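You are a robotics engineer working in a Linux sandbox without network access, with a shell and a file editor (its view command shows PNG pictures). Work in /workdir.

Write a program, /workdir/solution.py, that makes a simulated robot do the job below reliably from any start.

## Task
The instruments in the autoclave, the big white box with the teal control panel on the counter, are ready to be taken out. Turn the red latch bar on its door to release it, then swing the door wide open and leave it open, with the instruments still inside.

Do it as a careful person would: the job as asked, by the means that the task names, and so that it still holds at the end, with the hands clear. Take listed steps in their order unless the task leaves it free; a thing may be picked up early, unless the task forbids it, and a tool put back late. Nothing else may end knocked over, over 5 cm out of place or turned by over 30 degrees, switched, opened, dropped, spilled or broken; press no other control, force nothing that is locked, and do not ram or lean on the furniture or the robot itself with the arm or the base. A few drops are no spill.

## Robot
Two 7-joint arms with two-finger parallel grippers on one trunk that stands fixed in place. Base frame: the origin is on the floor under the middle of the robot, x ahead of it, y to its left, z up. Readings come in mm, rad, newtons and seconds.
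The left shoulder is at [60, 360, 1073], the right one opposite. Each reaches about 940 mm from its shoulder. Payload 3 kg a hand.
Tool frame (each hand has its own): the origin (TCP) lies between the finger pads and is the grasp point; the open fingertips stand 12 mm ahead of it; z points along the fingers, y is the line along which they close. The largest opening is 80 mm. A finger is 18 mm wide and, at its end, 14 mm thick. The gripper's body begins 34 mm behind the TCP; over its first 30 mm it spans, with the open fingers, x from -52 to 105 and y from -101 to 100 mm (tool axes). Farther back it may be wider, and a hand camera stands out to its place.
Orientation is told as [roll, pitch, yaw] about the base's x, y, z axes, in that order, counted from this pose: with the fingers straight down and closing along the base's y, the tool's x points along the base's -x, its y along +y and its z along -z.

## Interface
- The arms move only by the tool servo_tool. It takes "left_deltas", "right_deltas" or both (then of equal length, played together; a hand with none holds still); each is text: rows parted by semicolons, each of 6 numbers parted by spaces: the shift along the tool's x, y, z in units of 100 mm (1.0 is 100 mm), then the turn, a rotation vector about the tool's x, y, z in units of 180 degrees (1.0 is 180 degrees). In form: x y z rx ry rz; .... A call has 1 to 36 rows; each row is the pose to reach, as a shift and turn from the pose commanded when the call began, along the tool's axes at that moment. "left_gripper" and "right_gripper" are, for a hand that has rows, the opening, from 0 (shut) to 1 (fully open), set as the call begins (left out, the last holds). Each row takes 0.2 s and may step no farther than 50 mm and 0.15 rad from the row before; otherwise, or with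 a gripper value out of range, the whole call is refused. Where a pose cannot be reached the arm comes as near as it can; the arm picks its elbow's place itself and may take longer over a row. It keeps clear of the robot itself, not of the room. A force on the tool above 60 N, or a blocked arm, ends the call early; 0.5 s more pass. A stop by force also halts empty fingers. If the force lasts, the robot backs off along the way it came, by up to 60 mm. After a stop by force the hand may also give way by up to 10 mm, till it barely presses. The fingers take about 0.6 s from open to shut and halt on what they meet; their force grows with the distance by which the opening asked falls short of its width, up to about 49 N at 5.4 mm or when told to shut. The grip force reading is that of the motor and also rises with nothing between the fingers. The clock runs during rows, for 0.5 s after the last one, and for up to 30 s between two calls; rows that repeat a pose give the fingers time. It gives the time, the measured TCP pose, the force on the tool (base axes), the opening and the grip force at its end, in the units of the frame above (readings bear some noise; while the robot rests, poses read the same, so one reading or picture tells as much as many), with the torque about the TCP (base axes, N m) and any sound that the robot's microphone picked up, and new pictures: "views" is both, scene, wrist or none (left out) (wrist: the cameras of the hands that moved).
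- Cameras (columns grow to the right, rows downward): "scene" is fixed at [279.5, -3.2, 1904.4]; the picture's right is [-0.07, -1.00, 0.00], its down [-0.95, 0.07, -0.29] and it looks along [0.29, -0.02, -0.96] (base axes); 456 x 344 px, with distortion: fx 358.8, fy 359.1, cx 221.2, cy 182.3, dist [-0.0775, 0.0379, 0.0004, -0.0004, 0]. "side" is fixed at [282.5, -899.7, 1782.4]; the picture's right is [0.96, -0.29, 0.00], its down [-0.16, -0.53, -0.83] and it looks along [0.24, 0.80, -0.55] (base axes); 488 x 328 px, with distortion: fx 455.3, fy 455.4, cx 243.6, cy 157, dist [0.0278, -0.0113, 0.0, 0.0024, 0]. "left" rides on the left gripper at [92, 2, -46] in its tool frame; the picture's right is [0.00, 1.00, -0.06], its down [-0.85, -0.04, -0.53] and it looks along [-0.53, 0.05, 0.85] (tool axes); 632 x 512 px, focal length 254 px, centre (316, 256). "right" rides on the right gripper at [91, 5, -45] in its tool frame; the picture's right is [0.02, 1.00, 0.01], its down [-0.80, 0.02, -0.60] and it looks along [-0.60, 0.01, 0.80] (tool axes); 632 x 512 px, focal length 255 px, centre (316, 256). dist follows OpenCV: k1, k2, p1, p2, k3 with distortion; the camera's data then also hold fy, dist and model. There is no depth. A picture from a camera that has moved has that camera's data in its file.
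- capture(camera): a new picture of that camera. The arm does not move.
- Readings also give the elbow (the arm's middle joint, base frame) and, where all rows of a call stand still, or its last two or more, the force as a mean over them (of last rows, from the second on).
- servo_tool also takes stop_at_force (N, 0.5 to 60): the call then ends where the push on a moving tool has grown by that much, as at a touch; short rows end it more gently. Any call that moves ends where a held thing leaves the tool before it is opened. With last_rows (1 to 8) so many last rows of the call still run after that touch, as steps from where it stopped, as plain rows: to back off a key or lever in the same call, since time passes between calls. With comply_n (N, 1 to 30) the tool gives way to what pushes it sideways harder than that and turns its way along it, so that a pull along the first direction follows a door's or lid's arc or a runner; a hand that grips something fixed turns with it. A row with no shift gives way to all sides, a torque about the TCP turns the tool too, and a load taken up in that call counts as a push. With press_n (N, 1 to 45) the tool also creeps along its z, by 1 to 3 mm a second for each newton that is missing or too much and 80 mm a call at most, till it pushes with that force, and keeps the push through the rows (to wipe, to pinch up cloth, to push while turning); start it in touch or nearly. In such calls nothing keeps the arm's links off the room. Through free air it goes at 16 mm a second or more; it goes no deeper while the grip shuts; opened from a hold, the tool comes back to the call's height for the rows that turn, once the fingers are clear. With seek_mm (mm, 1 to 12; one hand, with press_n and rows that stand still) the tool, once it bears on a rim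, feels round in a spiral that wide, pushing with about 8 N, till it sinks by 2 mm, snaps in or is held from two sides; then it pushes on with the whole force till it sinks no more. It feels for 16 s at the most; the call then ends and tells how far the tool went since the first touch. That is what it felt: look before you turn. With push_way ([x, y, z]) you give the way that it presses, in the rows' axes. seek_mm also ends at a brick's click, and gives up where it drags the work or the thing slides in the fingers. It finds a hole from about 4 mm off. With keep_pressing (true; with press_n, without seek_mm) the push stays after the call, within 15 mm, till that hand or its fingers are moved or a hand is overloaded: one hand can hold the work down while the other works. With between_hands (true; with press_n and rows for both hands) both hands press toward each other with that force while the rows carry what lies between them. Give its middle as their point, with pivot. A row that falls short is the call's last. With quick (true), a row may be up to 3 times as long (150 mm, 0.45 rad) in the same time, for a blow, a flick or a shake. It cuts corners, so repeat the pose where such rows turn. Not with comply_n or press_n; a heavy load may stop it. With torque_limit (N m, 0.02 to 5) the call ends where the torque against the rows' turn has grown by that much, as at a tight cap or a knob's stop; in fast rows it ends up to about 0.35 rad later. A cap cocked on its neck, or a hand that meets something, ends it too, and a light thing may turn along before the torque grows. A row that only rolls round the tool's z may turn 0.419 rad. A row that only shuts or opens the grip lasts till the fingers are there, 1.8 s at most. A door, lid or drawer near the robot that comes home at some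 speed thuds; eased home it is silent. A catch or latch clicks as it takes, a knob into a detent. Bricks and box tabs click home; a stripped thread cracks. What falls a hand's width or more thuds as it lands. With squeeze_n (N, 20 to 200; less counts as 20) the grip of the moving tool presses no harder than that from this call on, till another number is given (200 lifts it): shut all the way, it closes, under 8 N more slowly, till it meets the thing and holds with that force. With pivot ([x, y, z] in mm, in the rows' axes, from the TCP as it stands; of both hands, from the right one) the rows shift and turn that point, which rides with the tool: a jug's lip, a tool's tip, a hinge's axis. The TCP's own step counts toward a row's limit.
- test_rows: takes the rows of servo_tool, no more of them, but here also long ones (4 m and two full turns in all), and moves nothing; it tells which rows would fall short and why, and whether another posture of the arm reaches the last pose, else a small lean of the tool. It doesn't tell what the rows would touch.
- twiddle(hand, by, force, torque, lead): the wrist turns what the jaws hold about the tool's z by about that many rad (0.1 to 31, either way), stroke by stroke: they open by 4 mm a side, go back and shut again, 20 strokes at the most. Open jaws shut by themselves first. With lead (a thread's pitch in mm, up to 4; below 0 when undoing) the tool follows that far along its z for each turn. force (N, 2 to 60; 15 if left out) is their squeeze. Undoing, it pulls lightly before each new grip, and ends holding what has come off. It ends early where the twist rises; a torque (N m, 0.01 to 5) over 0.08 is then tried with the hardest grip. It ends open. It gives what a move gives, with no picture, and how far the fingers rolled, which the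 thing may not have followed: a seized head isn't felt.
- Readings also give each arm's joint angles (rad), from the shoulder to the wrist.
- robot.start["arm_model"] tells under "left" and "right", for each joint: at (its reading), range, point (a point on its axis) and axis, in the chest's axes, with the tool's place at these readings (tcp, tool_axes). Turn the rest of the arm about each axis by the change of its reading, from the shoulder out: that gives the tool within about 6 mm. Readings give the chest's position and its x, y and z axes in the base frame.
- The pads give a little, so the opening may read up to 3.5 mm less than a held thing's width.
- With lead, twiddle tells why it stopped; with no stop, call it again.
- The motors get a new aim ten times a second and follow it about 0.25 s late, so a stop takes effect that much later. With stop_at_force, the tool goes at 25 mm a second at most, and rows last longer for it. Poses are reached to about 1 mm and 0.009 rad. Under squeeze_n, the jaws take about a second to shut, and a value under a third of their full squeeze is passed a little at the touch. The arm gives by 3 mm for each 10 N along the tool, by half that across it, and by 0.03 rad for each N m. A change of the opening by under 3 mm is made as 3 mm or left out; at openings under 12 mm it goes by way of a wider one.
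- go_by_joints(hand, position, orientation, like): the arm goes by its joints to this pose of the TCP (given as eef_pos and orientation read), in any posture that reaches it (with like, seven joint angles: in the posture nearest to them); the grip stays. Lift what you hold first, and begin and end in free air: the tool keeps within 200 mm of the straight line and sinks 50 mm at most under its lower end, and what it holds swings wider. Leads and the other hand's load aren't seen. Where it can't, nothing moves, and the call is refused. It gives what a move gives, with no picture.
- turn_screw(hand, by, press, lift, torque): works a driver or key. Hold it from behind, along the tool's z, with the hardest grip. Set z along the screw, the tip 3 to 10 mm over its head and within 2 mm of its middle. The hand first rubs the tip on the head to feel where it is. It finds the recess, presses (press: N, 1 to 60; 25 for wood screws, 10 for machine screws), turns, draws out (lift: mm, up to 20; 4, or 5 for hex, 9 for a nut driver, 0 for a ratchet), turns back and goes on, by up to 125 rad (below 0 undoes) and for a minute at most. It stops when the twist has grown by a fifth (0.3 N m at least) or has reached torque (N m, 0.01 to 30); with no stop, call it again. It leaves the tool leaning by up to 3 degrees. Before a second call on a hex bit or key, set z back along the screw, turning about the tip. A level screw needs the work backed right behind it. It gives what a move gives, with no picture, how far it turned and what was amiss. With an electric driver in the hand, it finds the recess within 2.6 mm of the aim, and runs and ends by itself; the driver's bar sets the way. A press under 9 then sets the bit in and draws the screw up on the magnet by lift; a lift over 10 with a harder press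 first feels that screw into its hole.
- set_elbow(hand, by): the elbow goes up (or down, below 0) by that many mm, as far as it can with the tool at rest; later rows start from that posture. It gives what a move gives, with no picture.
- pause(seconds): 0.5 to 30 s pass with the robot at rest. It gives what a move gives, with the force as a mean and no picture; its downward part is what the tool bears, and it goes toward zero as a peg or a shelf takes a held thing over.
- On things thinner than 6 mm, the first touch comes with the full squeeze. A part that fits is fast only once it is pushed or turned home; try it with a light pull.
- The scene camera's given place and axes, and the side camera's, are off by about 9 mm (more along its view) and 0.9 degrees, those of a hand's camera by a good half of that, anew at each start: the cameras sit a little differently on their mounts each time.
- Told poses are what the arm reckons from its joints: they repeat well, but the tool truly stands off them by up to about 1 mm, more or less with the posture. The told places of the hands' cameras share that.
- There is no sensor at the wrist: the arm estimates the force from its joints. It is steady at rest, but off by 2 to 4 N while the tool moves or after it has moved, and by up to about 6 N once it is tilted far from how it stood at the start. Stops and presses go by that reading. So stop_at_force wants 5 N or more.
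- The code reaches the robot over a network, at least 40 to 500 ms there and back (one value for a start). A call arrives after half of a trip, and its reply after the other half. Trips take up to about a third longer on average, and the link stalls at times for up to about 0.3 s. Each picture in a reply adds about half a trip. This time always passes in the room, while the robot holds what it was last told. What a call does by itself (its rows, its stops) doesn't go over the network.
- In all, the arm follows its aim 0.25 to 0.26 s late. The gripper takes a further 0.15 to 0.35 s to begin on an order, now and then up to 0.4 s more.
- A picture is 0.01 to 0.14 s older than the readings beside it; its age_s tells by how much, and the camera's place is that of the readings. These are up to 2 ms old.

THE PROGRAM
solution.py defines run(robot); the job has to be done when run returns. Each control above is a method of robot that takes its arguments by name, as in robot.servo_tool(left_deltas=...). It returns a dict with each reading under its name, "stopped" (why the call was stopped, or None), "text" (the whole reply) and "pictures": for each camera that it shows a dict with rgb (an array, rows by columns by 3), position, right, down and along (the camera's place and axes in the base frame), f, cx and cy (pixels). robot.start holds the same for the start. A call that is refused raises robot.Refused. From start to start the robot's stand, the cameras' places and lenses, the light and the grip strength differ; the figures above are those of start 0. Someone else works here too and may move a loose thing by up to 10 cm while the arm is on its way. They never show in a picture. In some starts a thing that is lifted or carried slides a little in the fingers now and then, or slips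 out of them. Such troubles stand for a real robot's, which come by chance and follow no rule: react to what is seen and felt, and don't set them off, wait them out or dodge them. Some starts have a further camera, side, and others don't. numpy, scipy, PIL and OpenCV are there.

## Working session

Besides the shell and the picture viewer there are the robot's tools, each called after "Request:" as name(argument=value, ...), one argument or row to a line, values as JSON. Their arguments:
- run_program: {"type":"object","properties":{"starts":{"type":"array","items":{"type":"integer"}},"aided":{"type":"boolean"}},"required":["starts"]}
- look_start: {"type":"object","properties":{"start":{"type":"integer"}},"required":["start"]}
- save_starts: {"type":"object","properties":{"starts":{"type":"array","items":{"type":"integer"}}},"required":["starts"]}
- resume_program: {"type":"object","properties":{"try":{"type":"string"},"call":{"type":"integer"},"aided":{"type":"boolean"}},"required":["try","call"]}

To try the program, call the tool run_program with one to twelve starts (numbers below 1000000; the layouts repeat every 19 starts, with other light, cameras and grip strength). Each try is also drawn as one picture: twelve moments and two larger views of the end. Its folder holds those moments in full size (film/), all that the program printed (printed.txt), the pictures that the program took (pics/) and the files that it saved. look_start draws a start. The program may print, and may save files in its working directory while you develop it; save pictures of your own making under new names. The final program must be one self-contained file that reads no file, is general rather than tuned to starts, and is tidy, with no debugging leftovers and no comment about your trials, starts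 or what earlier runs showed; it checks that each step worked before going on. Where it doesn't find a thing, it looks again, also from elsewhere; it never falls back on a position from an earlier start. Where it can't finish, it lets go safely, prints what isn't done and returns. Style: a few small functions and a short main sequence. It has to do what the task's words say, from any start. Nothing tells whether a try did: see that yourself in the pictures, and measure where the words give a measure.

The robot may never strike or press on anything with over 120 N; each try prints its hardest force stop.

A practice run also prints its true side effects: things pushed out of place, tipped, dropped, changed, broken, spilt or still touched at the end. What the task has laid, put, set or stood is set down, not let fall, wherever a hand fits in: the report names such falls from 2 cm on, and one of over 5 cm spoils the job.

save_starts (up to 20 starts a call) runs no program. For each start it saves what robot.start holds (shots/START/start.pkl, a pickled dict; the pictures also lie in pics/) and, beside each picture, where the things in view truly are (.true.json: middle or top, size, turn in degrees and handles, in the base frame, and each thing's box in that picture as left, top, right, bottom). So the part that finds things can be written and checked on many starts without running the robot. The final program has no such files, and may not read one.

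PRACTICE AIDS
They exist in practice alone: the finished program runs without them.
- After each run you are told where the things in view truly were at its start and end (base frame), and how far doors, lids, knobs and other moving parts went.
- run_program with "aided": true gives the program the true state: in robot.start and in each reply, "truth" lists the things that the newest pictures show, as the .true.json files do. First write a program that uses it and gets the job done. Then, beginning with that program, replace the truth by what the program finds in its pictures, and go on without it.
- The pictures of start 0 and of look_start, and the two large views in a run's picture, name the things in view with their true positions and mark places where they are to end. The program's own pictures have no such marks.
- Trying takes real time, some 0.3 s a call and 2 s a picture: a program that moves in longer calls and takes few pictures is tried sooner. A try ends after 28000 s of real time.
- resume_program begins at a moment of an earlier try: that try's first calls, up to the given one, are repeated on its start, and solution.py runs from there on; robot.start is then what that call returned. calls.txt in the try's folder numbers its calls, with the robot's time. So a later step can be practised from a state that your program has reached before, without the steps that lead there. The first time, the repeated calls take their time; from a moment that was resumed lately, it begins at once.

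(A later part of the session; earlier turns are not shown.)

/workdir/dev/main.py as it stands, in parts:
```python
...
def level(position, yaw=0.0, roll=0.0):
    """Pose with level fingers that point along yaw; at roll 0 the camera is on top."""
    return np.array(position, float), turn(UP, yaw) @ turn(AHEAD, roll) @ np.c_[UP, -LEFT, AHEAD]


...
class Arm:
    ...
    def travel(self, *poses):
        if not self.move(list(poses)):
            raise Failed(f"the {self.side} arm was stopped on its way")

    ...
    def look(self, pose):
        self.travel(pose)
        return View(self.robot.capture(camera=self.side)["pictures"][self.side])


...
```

View /workdir/runs/016_start5700/film.png

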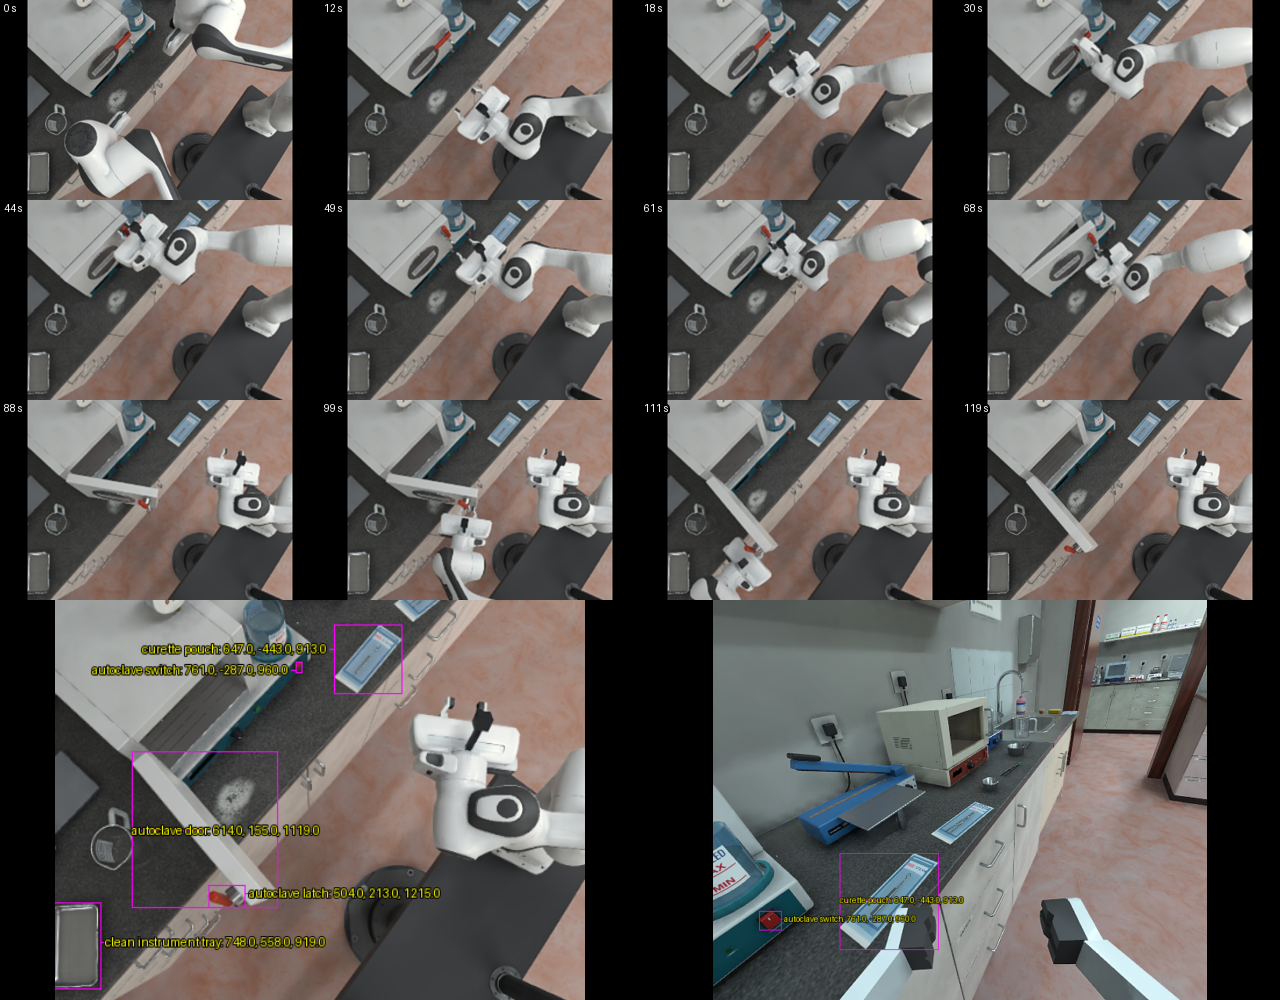

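Request:
run_program(
  starts=[3802,15203,64606,228011,418013,760015,950017],
)

```text
start 3802: the program ran to its end; ended at 114 s after 55 calls; force stops 0; side effects: none; picture: runs/017_start3802/film.png
truly, at the start (base frame, mm): autoclave door middle [836.0, 47.0, 1114.0], turned to 0.0 degrees (shut 0.0, open 100.0); autoclave latch middle [808.0, -57.0, 1190.0], turned to -0.0 degrees (shut 0.0, open 80.0); distilled-water jug middle [836.0, 337.0, 973.0], turned 117.0 degrees; autoclave switch middle [849.0, -220.0, 957.0], turned to -9.0 degrees (shut -9.0, open 9.0); autoclave programme dial middle [826.0, 5.0, 953.0], turned to -30.0 degrees (shut -30.0, open 30.0); autoclave start key middle [838.0, -71.0, 956.0], slid to -0.0 (shut 0.0, open 3.0)
truly, at the end (base frame, mm): autoclave door middle [651.0, 199.0, 1114.0], turned to 98.8 degrees (shut 0.0, open 100.0); autoclave latch middle [537.0, 244.0, 1209.0], turned to 80.0 degrees (shut 0.0, open 80.0); clean instrument tray middle [758.0, 516.0, 916.0], turned 114.0 degrees
truly, parts that move: autoclave door turns from 0 (shut) to 100 (open) degrees: 0 at the start, 0 to 98.8 on the way, 98.8 at the end; autoclave latch turns from 0 (shut) to 80 (open) degrees: -0 at the start, -0 to 80 on the way, 80 at the end; autoclave switch turns from -9 (shut) to 9 (open) degrees: -9 at the start, -9 to -9 on the way, -9 at the end; autoclave programme dial turns from -30 (shut) to 30 (open) degrees: -30 at the start, -30 to -30 on the way, -30 at the end; autoclave start key slides from 0 (shut) to 3 (open) mm: -0 at the start, -0 to -0 on the way, -0 at the end; steam vent valve turns from 0 (shut) to 90 (open) degrees: 0 at the start, 0 to 0 on the way, 0 at the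 end
Done: latch turned 80 degrees, door open 97 degrees.

start 15203: the program ran to its end; ended at 123 s after 55 calls; force stops 0; side effects: none; picture: runs/017_start15203/film.png
truly, at the start (base frame, mm): autoclave door middle [804.0, 20.0, 997.0], turned to 0.0 degrees (shut 0.0, open 100.0); autoclave latch middle [771.0, -72.0, 1066.0], turned to -0.0 degrees (shut 0.0, open 80.0); autoclave switch middle [798.0, -223.0, 855.0], turned to -9.0 degrees (shut -9.0, open 9.0); autoclave tank middle [874.0, -212.0, 938.0], turned -90.0 degrees; autoclave start key middle [798.0, -87.0, 854.0], slid to -0.0 (shut 0.0, open 3.0); distilled-water jug middle [859.0, 255.0, 868.0], turned 142.0 degrees; autoclave programme dial middle [792.0, -17.0, 851.0], turned to -30.0 degrees (shut -30.0, open 30.0); curette pouch middle [745.0, -397.0, 812.0], turned 165.0 degrees
truly, at the end (base frame, mm): autoclave door middle [646.0, 161.0, 997.0], turned to 95.2 degrees (shut 0.0, open 100.0); autoclave latch middle [542.0, 203.0, 1083.0], turned to 80.0 degrees (shut 0.0, open 80.0)
truly, parts that move: autoclave door turns from 0 (shut) to 100 (open) degrees: 0 at the start, 0 to 95.2 on the way, 95.2 at the end; autoclave latch turns from 0 (shut) to 80 (open) degrees: -0 at the start, -0 to 80 on the way, 80 at the end; autoclave switch turns from -9 (shut) to 9 (open) degrees: -9 at the start, -9 to -9 on the way, -9 at the end; autoclave start key slides from 0 (shut) to 3 (open) mm: -0 at the start, -0 to -0 on the way, -0 at the end; autoclave programme dial turns from -30 (shut) to 30 (open) degrees: -30 at the start, -30 to -30 on the way, -30 at the end; steam vent valve turns from 0 (shut) to 90 (open) degrees: 0 at the start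, 0 to 0 on the way, 0 at the end; ultraviolet cabinet switch turns from -9 (shut) to 9 (open) degrees: -9 at the start, -9 to -9 on the way, -9 at the end; distiller switch turns from -9 (shut) to 9 (open) degrees: -9 at the start, -9 to -9 on the way, -9 at the end
Done: latch turned 80 degrees, door open 94 degrees.

start 64606: the program ran to its end; ended at 116 s after 55 calls; force stops 0; side effects: none; picture: runs/017_start64606/film.png
truly, at the start (base frame, mm): autoclave door middle [788.0, -8.0, 1015.0], turned to 0.0 degrees (shut 0.0, open 100.0); autoclave latch middle [749.0, -98.0, 1083.0], turned to -0.0 degrees (shut 0.0, open 80.0); distilled-water jug middle [789.0, 282.0, 881.0], turned 101.0 degrees; curette pouch middle [695.0, -386.0, 831.0], turned -171.0 degrees; autoclave switch middle [767.0, -249.0, 873.0], turned to -9.0 degrees (shut -9.0, open 9.0); autoclave tank middle [843.0, -243.0, 956.0], turned -93.0 degrees; autoclave start key middle [775.0, -115.0, 873.0], slid to -0.0 (shut 0.0, open 3.0); steam vent valve middle [980.0, -237.0, 1159.0], turned to 0.0 degrees (shut 0.0, open 90.0); clean instrument tray middle [790.0, 501.0, 836.0], turned 93.0 degrees
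truly, at the end (base frame, mm): autoclave door middle [639.0, 142.0, 1015.0], turned to 95.6 degrees (shut 0.0, open 100.0); autoclave latch middle [540.0, 191.0, 1101.0], turned to 80.0 degrees (shut 0.0, open 80.0)
truly, parts that move: autoclave door turns from 0 (shut) to 100 (open) degrees: 0 at the start, 0 to 95.6 on the way, 95.6 at the end; autoclave latch turns from 0 (shut) to 80 (open) degrees: -0 at the start, -0 to 80 on the way, 80 at the end; autoclave switch turns from -9 (shut) to 9 (open) degrees: -9 at the start, -9 to -9 on the way, -9 at the end; autoclave start key slides from 0 (shut) to 3 (open) mm: -0 at the start, -0 to -0 on the way, -0 at the end; steam vent valve turns from 0 (shut) to 90 (open) degrees: 0 at the start, 0 to 0 on the way, 0 at the end; autoclave programme dial turns from -30 (shut) to 30 (open) degrees: -30 at the start, -30 to -30 on the way, -30 at the end; distiller switch turns from -9 (shut) to 9 (open) degrees: -9 at the start, -9 to -9 on the way, -9 at the end
Done: latch turned 80 degrees, door open 96 degrees.

start 228011: the program ran to its end; ended at 132 s after 55 calls; force stops 0; side effects: none; picture: runs/017_start228011/film.png
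truly, at the start (base frame, mm): autoclave door middle [814.0, 66.0, 1102.0], turned to 0.0 degrees (shut 0.0, open 100.0); autoclave latch middle [786.0, -38.0, 1178.0], turned to -0.0 degrees (shut 0.0, open 80.0); distilled-water jug middle [782.0, 317.0, 954.0], turned 118.0 degrees; autoclave tank middle [912.0, -184.0, 1037.0], turned -85.0 degrees; autoclave switch middle [829.0, -202.0, 945.0], turned to -9.0 degrees (shut -9.0, open 9.0); curette pouch middle [750.0, -343.0, 898.0], turned -177.0 degrees; autoclave programme dial middle [804.0, 24.0, 941.0], turned to -30.0 degrees (shut -30.0, open 30.0)
truly, at the end (base frame, mm): autoclave door middle [628.0, 211.0, 1102.0], turned to 96.8 degrees (shut 0.0, open 100.0); autoclave latch middle [511.0, 252.0, 1197.0], turned to 80.0 degrees (shut 0.0, open 80.0); clean instrument tray middle [724.0, 543.0, 905.0], turned 152.0 degrees; distilled-water jug middle [782.0, 317.0, 954.0], turned 118.0 degrees
truly, parts that move: autoclave door turns from 0 (shut) to 100 (open) degrees: 0 at the start, 0 to 96.8 on the way, 96.8 at the end; autoclave latch turns from 0 (shut) to 80 (open) degrees: -0 at the start, -0 to 80 on the way, 80 at the end; autoclave switch turns from -9 (shut) to 9 (open) degrees: -9 at the start, -9 to -9 on the way, -9 at the end; autoclave programme dial turns from -30 (shut) to 30 (open) degrees: -30 at the start, -30 to -30 on the way, -30 at the end; autoclave start key slides from 0 (shut) to 3 (open) mm: -0 at the start, -0 to -0 on the way, -0 at the end; steam vent valve turns from 0 (shut) to 90 (open) degrees: 0 at the start, 0 to 0 on the way, 0 at the end
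Done: latch turned 80 degrees, door open 98 degrees.

start 418013: the program ran to its end; ended at 114 s after 55 calls; force stops 0; side effects: none; picture: runs/017_start418013/film.png
truly, at the start (base frame, mm): autoclave door middle [793.0, 12.0, 1129.0], turned to 0.0 degrees (shut 0.0, open 100.0); autoclave latch middle [764.0, -93.0, 1206.0], turned to -0.0 degrees (shut 0.0, open 80.0); autoclave switch middle [806.0, -259.0, 970.0], turned to -9.0 degrees (shut -9.0, open 9.0); autoclave start key middle [795.0, -108.0, 969.0], slid to -0.0 (shut 0.0, open 3.0); autoclave tank middle [889.0, -241.0, 1063.0], turned -86.0 degrees; autoclave programme dial middle [782.0, -30.0, 966.0], turned to -30.0 degrees (shut -30.0, open 30.0)
truly, at the end (base frame, mm): autoclave door middle [605.0, 159.0, 1129.0], turned to 96.2 degrees (shut 0.0, open 100.0); autoclave latch middle [487.0, 200.0, 1225.0], turned to 80.0 degrees (shut 0.0, open 80.0); clean instrument tray middle [705.0, 522.0, 929.0], turned 80.0 degrees; distilled-water jug middle [739.0, 290.0, 981.0], turned 124.0 degrees
truly, parts that move: autoclave door turns from 0 (shut) to 100 (open) degrees: 0 at the start, 0 to 96.2 on the way, 96.2 at the end; autoclave latch turns from 0 (shut) to 80 (open) degrees: -0 at the start, -0 to 80 on the way, 80 at the end; autoclave switch turns from -9 (shut) to 9 (open) degrees: -9 at the start, -9 to -9 on the way, -9 at the end; autoclave start key slides from 0 (shut) to 3 (open) mm: -0 at the start, -0 to -0 on the way, -0 at the end; autoclave programme dial turns from -30 (shut) to 30 (open) degrees: -30 at the start, -30 to -30 on the way, -30 at the end; steam vent valve turns from 0 (shut) to 90 (open) degrees: 0 at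 the start, 0 to 0 on the way, 0 at the end
Done: latch turned 80 degrees, door open 97 degrees.

start 760015: the program ran to its end; ended at 126 s after 55 calls; force stops 0; side effects: none; picture: runs/017_start760015/film.png
truly, at the start (base frame, mm): autoclave door middle [830.0, 49.0, 994.0], turned to 0.0 degrees (shut 0.0, open 100.0); autoclave latch middle [803.0, -45.0, 1063.0], turned to -0.0 degrees (shut 0.0, open 80.0); autoclave switch middle [837.0, -193.0, 853.0], turned to -9.0 degrees (shut -9.0, open 9.0); distilled-water jug middle [817.0, 298.0, 861.0], turned 119.0 degrees; curette pouch middle [759.0, -335.0, 810.0], turned 175.0 degrees; autoclave tank middle [912.0, -178.0, 935.0], turned -86.0 degrees; autoclave start key middle [830.0, -58.0, 852.0], slid to -0.0 (shut 0.0, open 3.0); autoclave programme dial middle [820.0, 11.0, 849.0], turned to -30.0 degrees (shut -30.0, open 30.0); clean instrument tray middle [767.0, 520.0, 816.0], turned 82.0 degrees
truly, at the end (base frame, mm): autoclave door middle [666.0, 179.0, 994.0], turned to 95.1 degrees (shut 0.0, open 100.0); autoclave latch middle [561.0, 215.0, 1080.0], turned to 80.0 degrees (shut 0.0, open 80.0)
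truly, parts that move: autoclave door turns from 0 (shut) to 100 (open) degrees: 0 at the start, 0 to 95.1 on the way, 95.1 at the end; autoclave latch turns from 0 (shut) to 80 (open) degrees: -0 at the start, -0 to 80 on the way, 80 at the end; autoclave switch turns from -9 (shut) to 9 (open) degrees: -9 at the start, -9 to -9 on the way, -9 at the end; autoclave start key slides from 0 (shut) to 3 (open) mm: -0 at the start, -0 to -0 on the way, -0 at the end; autoclave programme dial turns from -30 (shut) to 30 (open) degrees: -30 at the start, -30 to -30 on the way, -30 at the end; ultraviolet cabinet switch turns from -9 (shut) to 9 (open) degrees: -9 at the start, -9 to -9 on the way, -9 at the end; steam vent valve turns from 0 (shut) to 90 (open) degrees: 0 at the start, 0 to 0 on the way, 0 at the end; distiller switch turns from -9 (shut) to 9 (open) degrees: -9 at the start, -9 to -9 on the way, -9 at the end
Done: latch turned 80 degrees, door open 97 degrees.

start 950017: the program ran to its end; ended at 118 s after 55 calls; force stops 0; side effects: none; picture: runs/017_start950017/film.png
truly, at the start (base frame, mm): autoclave door middle [834.0, 55.0, 1091.0], turned to 0.0 degrees (shut 0.0, open 100.0); autoclave latch middle [805.0, -48.0, 1167.0], turned to -0.0 degrees (shut 0.0, open 80.0); curette pouch middle [776.0, -347.0, 890.0], turned -169.0 degrees; autoclave switch middle [845.0, -210.0, 936.0], turned to -9.0 degrees (shut -9.0, open 9.0); autoclave tank middle [927.0, -193.0, 1027.0], turned -86.0 degrees; distilled-water jug middle [768.0, 296.0, 946.0], turned 67.0 degrees; autoclave start key middle [835.0, -62.0, 935.0], slid to -0.0 (shut 0.0, open 3.0)
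truly, at the end (base frame, mm): autoclave door middle [652.0, 201.0, 1091.0], turned to 96.5 degrees (shut 0.0, open 100.0); autoclave latch middle [537.0, 242.0, 1186.0], turned to 80.0 degrees (shut 0.0, open 80.0); clean instrument tray middle [749.0, 528.0, 896.0], turned 134.0 degrees
truly, parts that move: autoclave door turns from 0 (shut) to 100 (open) degrees: 0 at the start, 0 to 96.5 on the way, 96.5 at the end; autoclave latch turns from 0 (shut) to 80 (open) degrees: -0 at the start, -0 to 80 on the way, 80 at the end; autoclave switch turns from -9 (shut) to 9 (open) degrees: -9 at the start, -9 to -9 on the way, -9 at the end; autoclave start key slides from 0 (shut) to 3 (open) mm: -0 at the start, -0 to -0 on the way, -0 at the end; autoclave programme dial turns from -30 (shut) to 30 (open) degrees: -30 at the start, -30 to -30 on the way, -30 at the end; steam vent valve turns from 0 (shut) to 90 (open) degrees: 0 at the start, 0 to 0 on the way, 0 at the end
Done: latch turned 80 degrees, door open 98 degrees.
```

```bash
cd /workdir; cmp solution.py dev/main.py && cp solution.py dev/final.py; cat >> solution.py <<'EOF'

def run(robot):
    a = Arm(robot, "right")
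    a.travel(level((520, -120, 1180), 0))
    a.look(level((620, -30, 1110), 0))
EOF
```

```text
(no output)
```

Request:
resume_program(
  try="016_start5700",
  call=55,
)

```text
start 5700: the program ran to its end; ended at 123 s after 3 calls; force stops 0; side effects: none; picture: runs/018_start5700/film.png
truly, at the start (base frame, mm): autoclave door middle [782.0, -17.0, 1119.0], turned to 0.0 degrees (shut 0.0, open 100.0); autoclave latch middle [740.0, -118.0, 1196.0], turned to -0.0 degrees (shut 0.0, open 80.0); autoclave switch middle [761.0, -287.0, 960.0], turned to -9.0 degrees (shut -9.0, open 9.0); autoclave tank middle [846.0, -280.0, 1053.0], turned -93.0 degrees; autoclave start key middle [769.0, -136.0, 960.0], slid to -0.0 (shut 0.0, open 3.0); distilled-water jug middle [807.0, 297.0, 971.0], turned 139.0 degrees; autoclave programme dial middle [766.0, -58.0, 956.0], turned to -30.0 degrees (shut -30.0, open 30.0); curette pouch middle [647.0, -443.0, 913.0], turned 180.0 degrees
truly, at the end (base frame, mm): autoclave door middle [614.0, 155.0, 1119.0], turned to 97.4 degrees (shut 0.0, open 100.0); autoclave programme dial middle [766.0, -58.0, 956.0], turned to -30.0 degrees (shut -30.0, open 30.0); autoclave start key middle [769.0, -136.0, 960.0], slid to -0.0 (shut 0.0, open 3.0); autoclave latch middle [504.0, 213.0, 1215.0], turned to 80.0 degrees (shut 0.0, open 80.0); thumb forceps middle [921.0, -23.0, 1031.0], turned 87.0 degrees; autoclave switch middle [761.0, -287.0, 960.0], turned to -9.0 degrees (shut -9.0, open 9.0); autoclave tank middle [846.0, -280.0, 1053.0], turned -93.0 degrees; autoclave middle [970.0, -110.0, 1127.0], turned -93.0 degrees; thumb forceps middle [1006.0, -27.0, 1031.0], turned 87.0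 degrees; distilled-water jug middle [807.0, 297.0, 971.0], turned 139.0 degrees; clean instrument tray middle [748.0, 558.0, 919.0], turned 132.0 degrees
truly, parts that move: autoclave door turns from 0 (shut) to 100 (open) degrees: 0 at the start, 0 to 97.4 on the way, 97.4 at the end; autoclave latch turns from 0 (shut) to 80 (open) degrees: -0 at the start, -0 to 80 on the way, 80 at the end; autoclave switch turns from -9 (shut) to 9 (open) degrees: -9 at the start, -9 to -9 on the way, -9 at the end; autoclave start key slides from 0 (shut) to 3 (open) mm: -0 at the start, -0 to -0 on the way, -0 at the end; autoclave programme dial turns from -30 (shut) to 30 (open) degrees: -30 at the start, -30 to -30 on the way, -30 at the end
```

```bash
cd /workdir; cp dev/final.py solution.py; cmp solution.py dev/main.py && echo restored; ls runs/018_start5700/pics runs/017_start3802; tail -5 solution.py
```

```text
restored
runs/017_start3802:
calls.txt
film
film.png
pics
printed.txt
solution.py

runs/018_start5700/pics:
076_right.json
076_right.png
    except (Failed, robot.Refused) as reason:
        print(f"Not done: {undone} ({reason}).")
        for arm in (left, right):
            if arm.shut:
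                arm.let_go()
```

View /workdir/runs/018_start5700/pics/076_right.png

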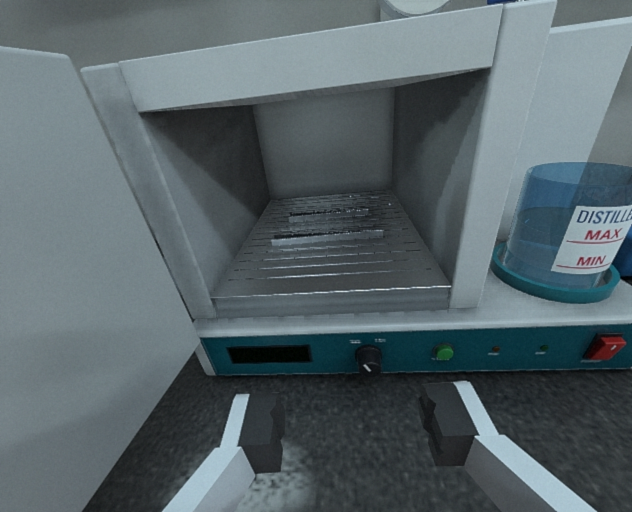

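```bash
cd /workdir; cmp solution.py runs/017_start3802/solution.py && cmp solution.py runs/016_start5700/solution.py && echo "solution.py is the tested file"; grep -c '^def run' solution.py
```

```text
solution.py is the tested file
1
```

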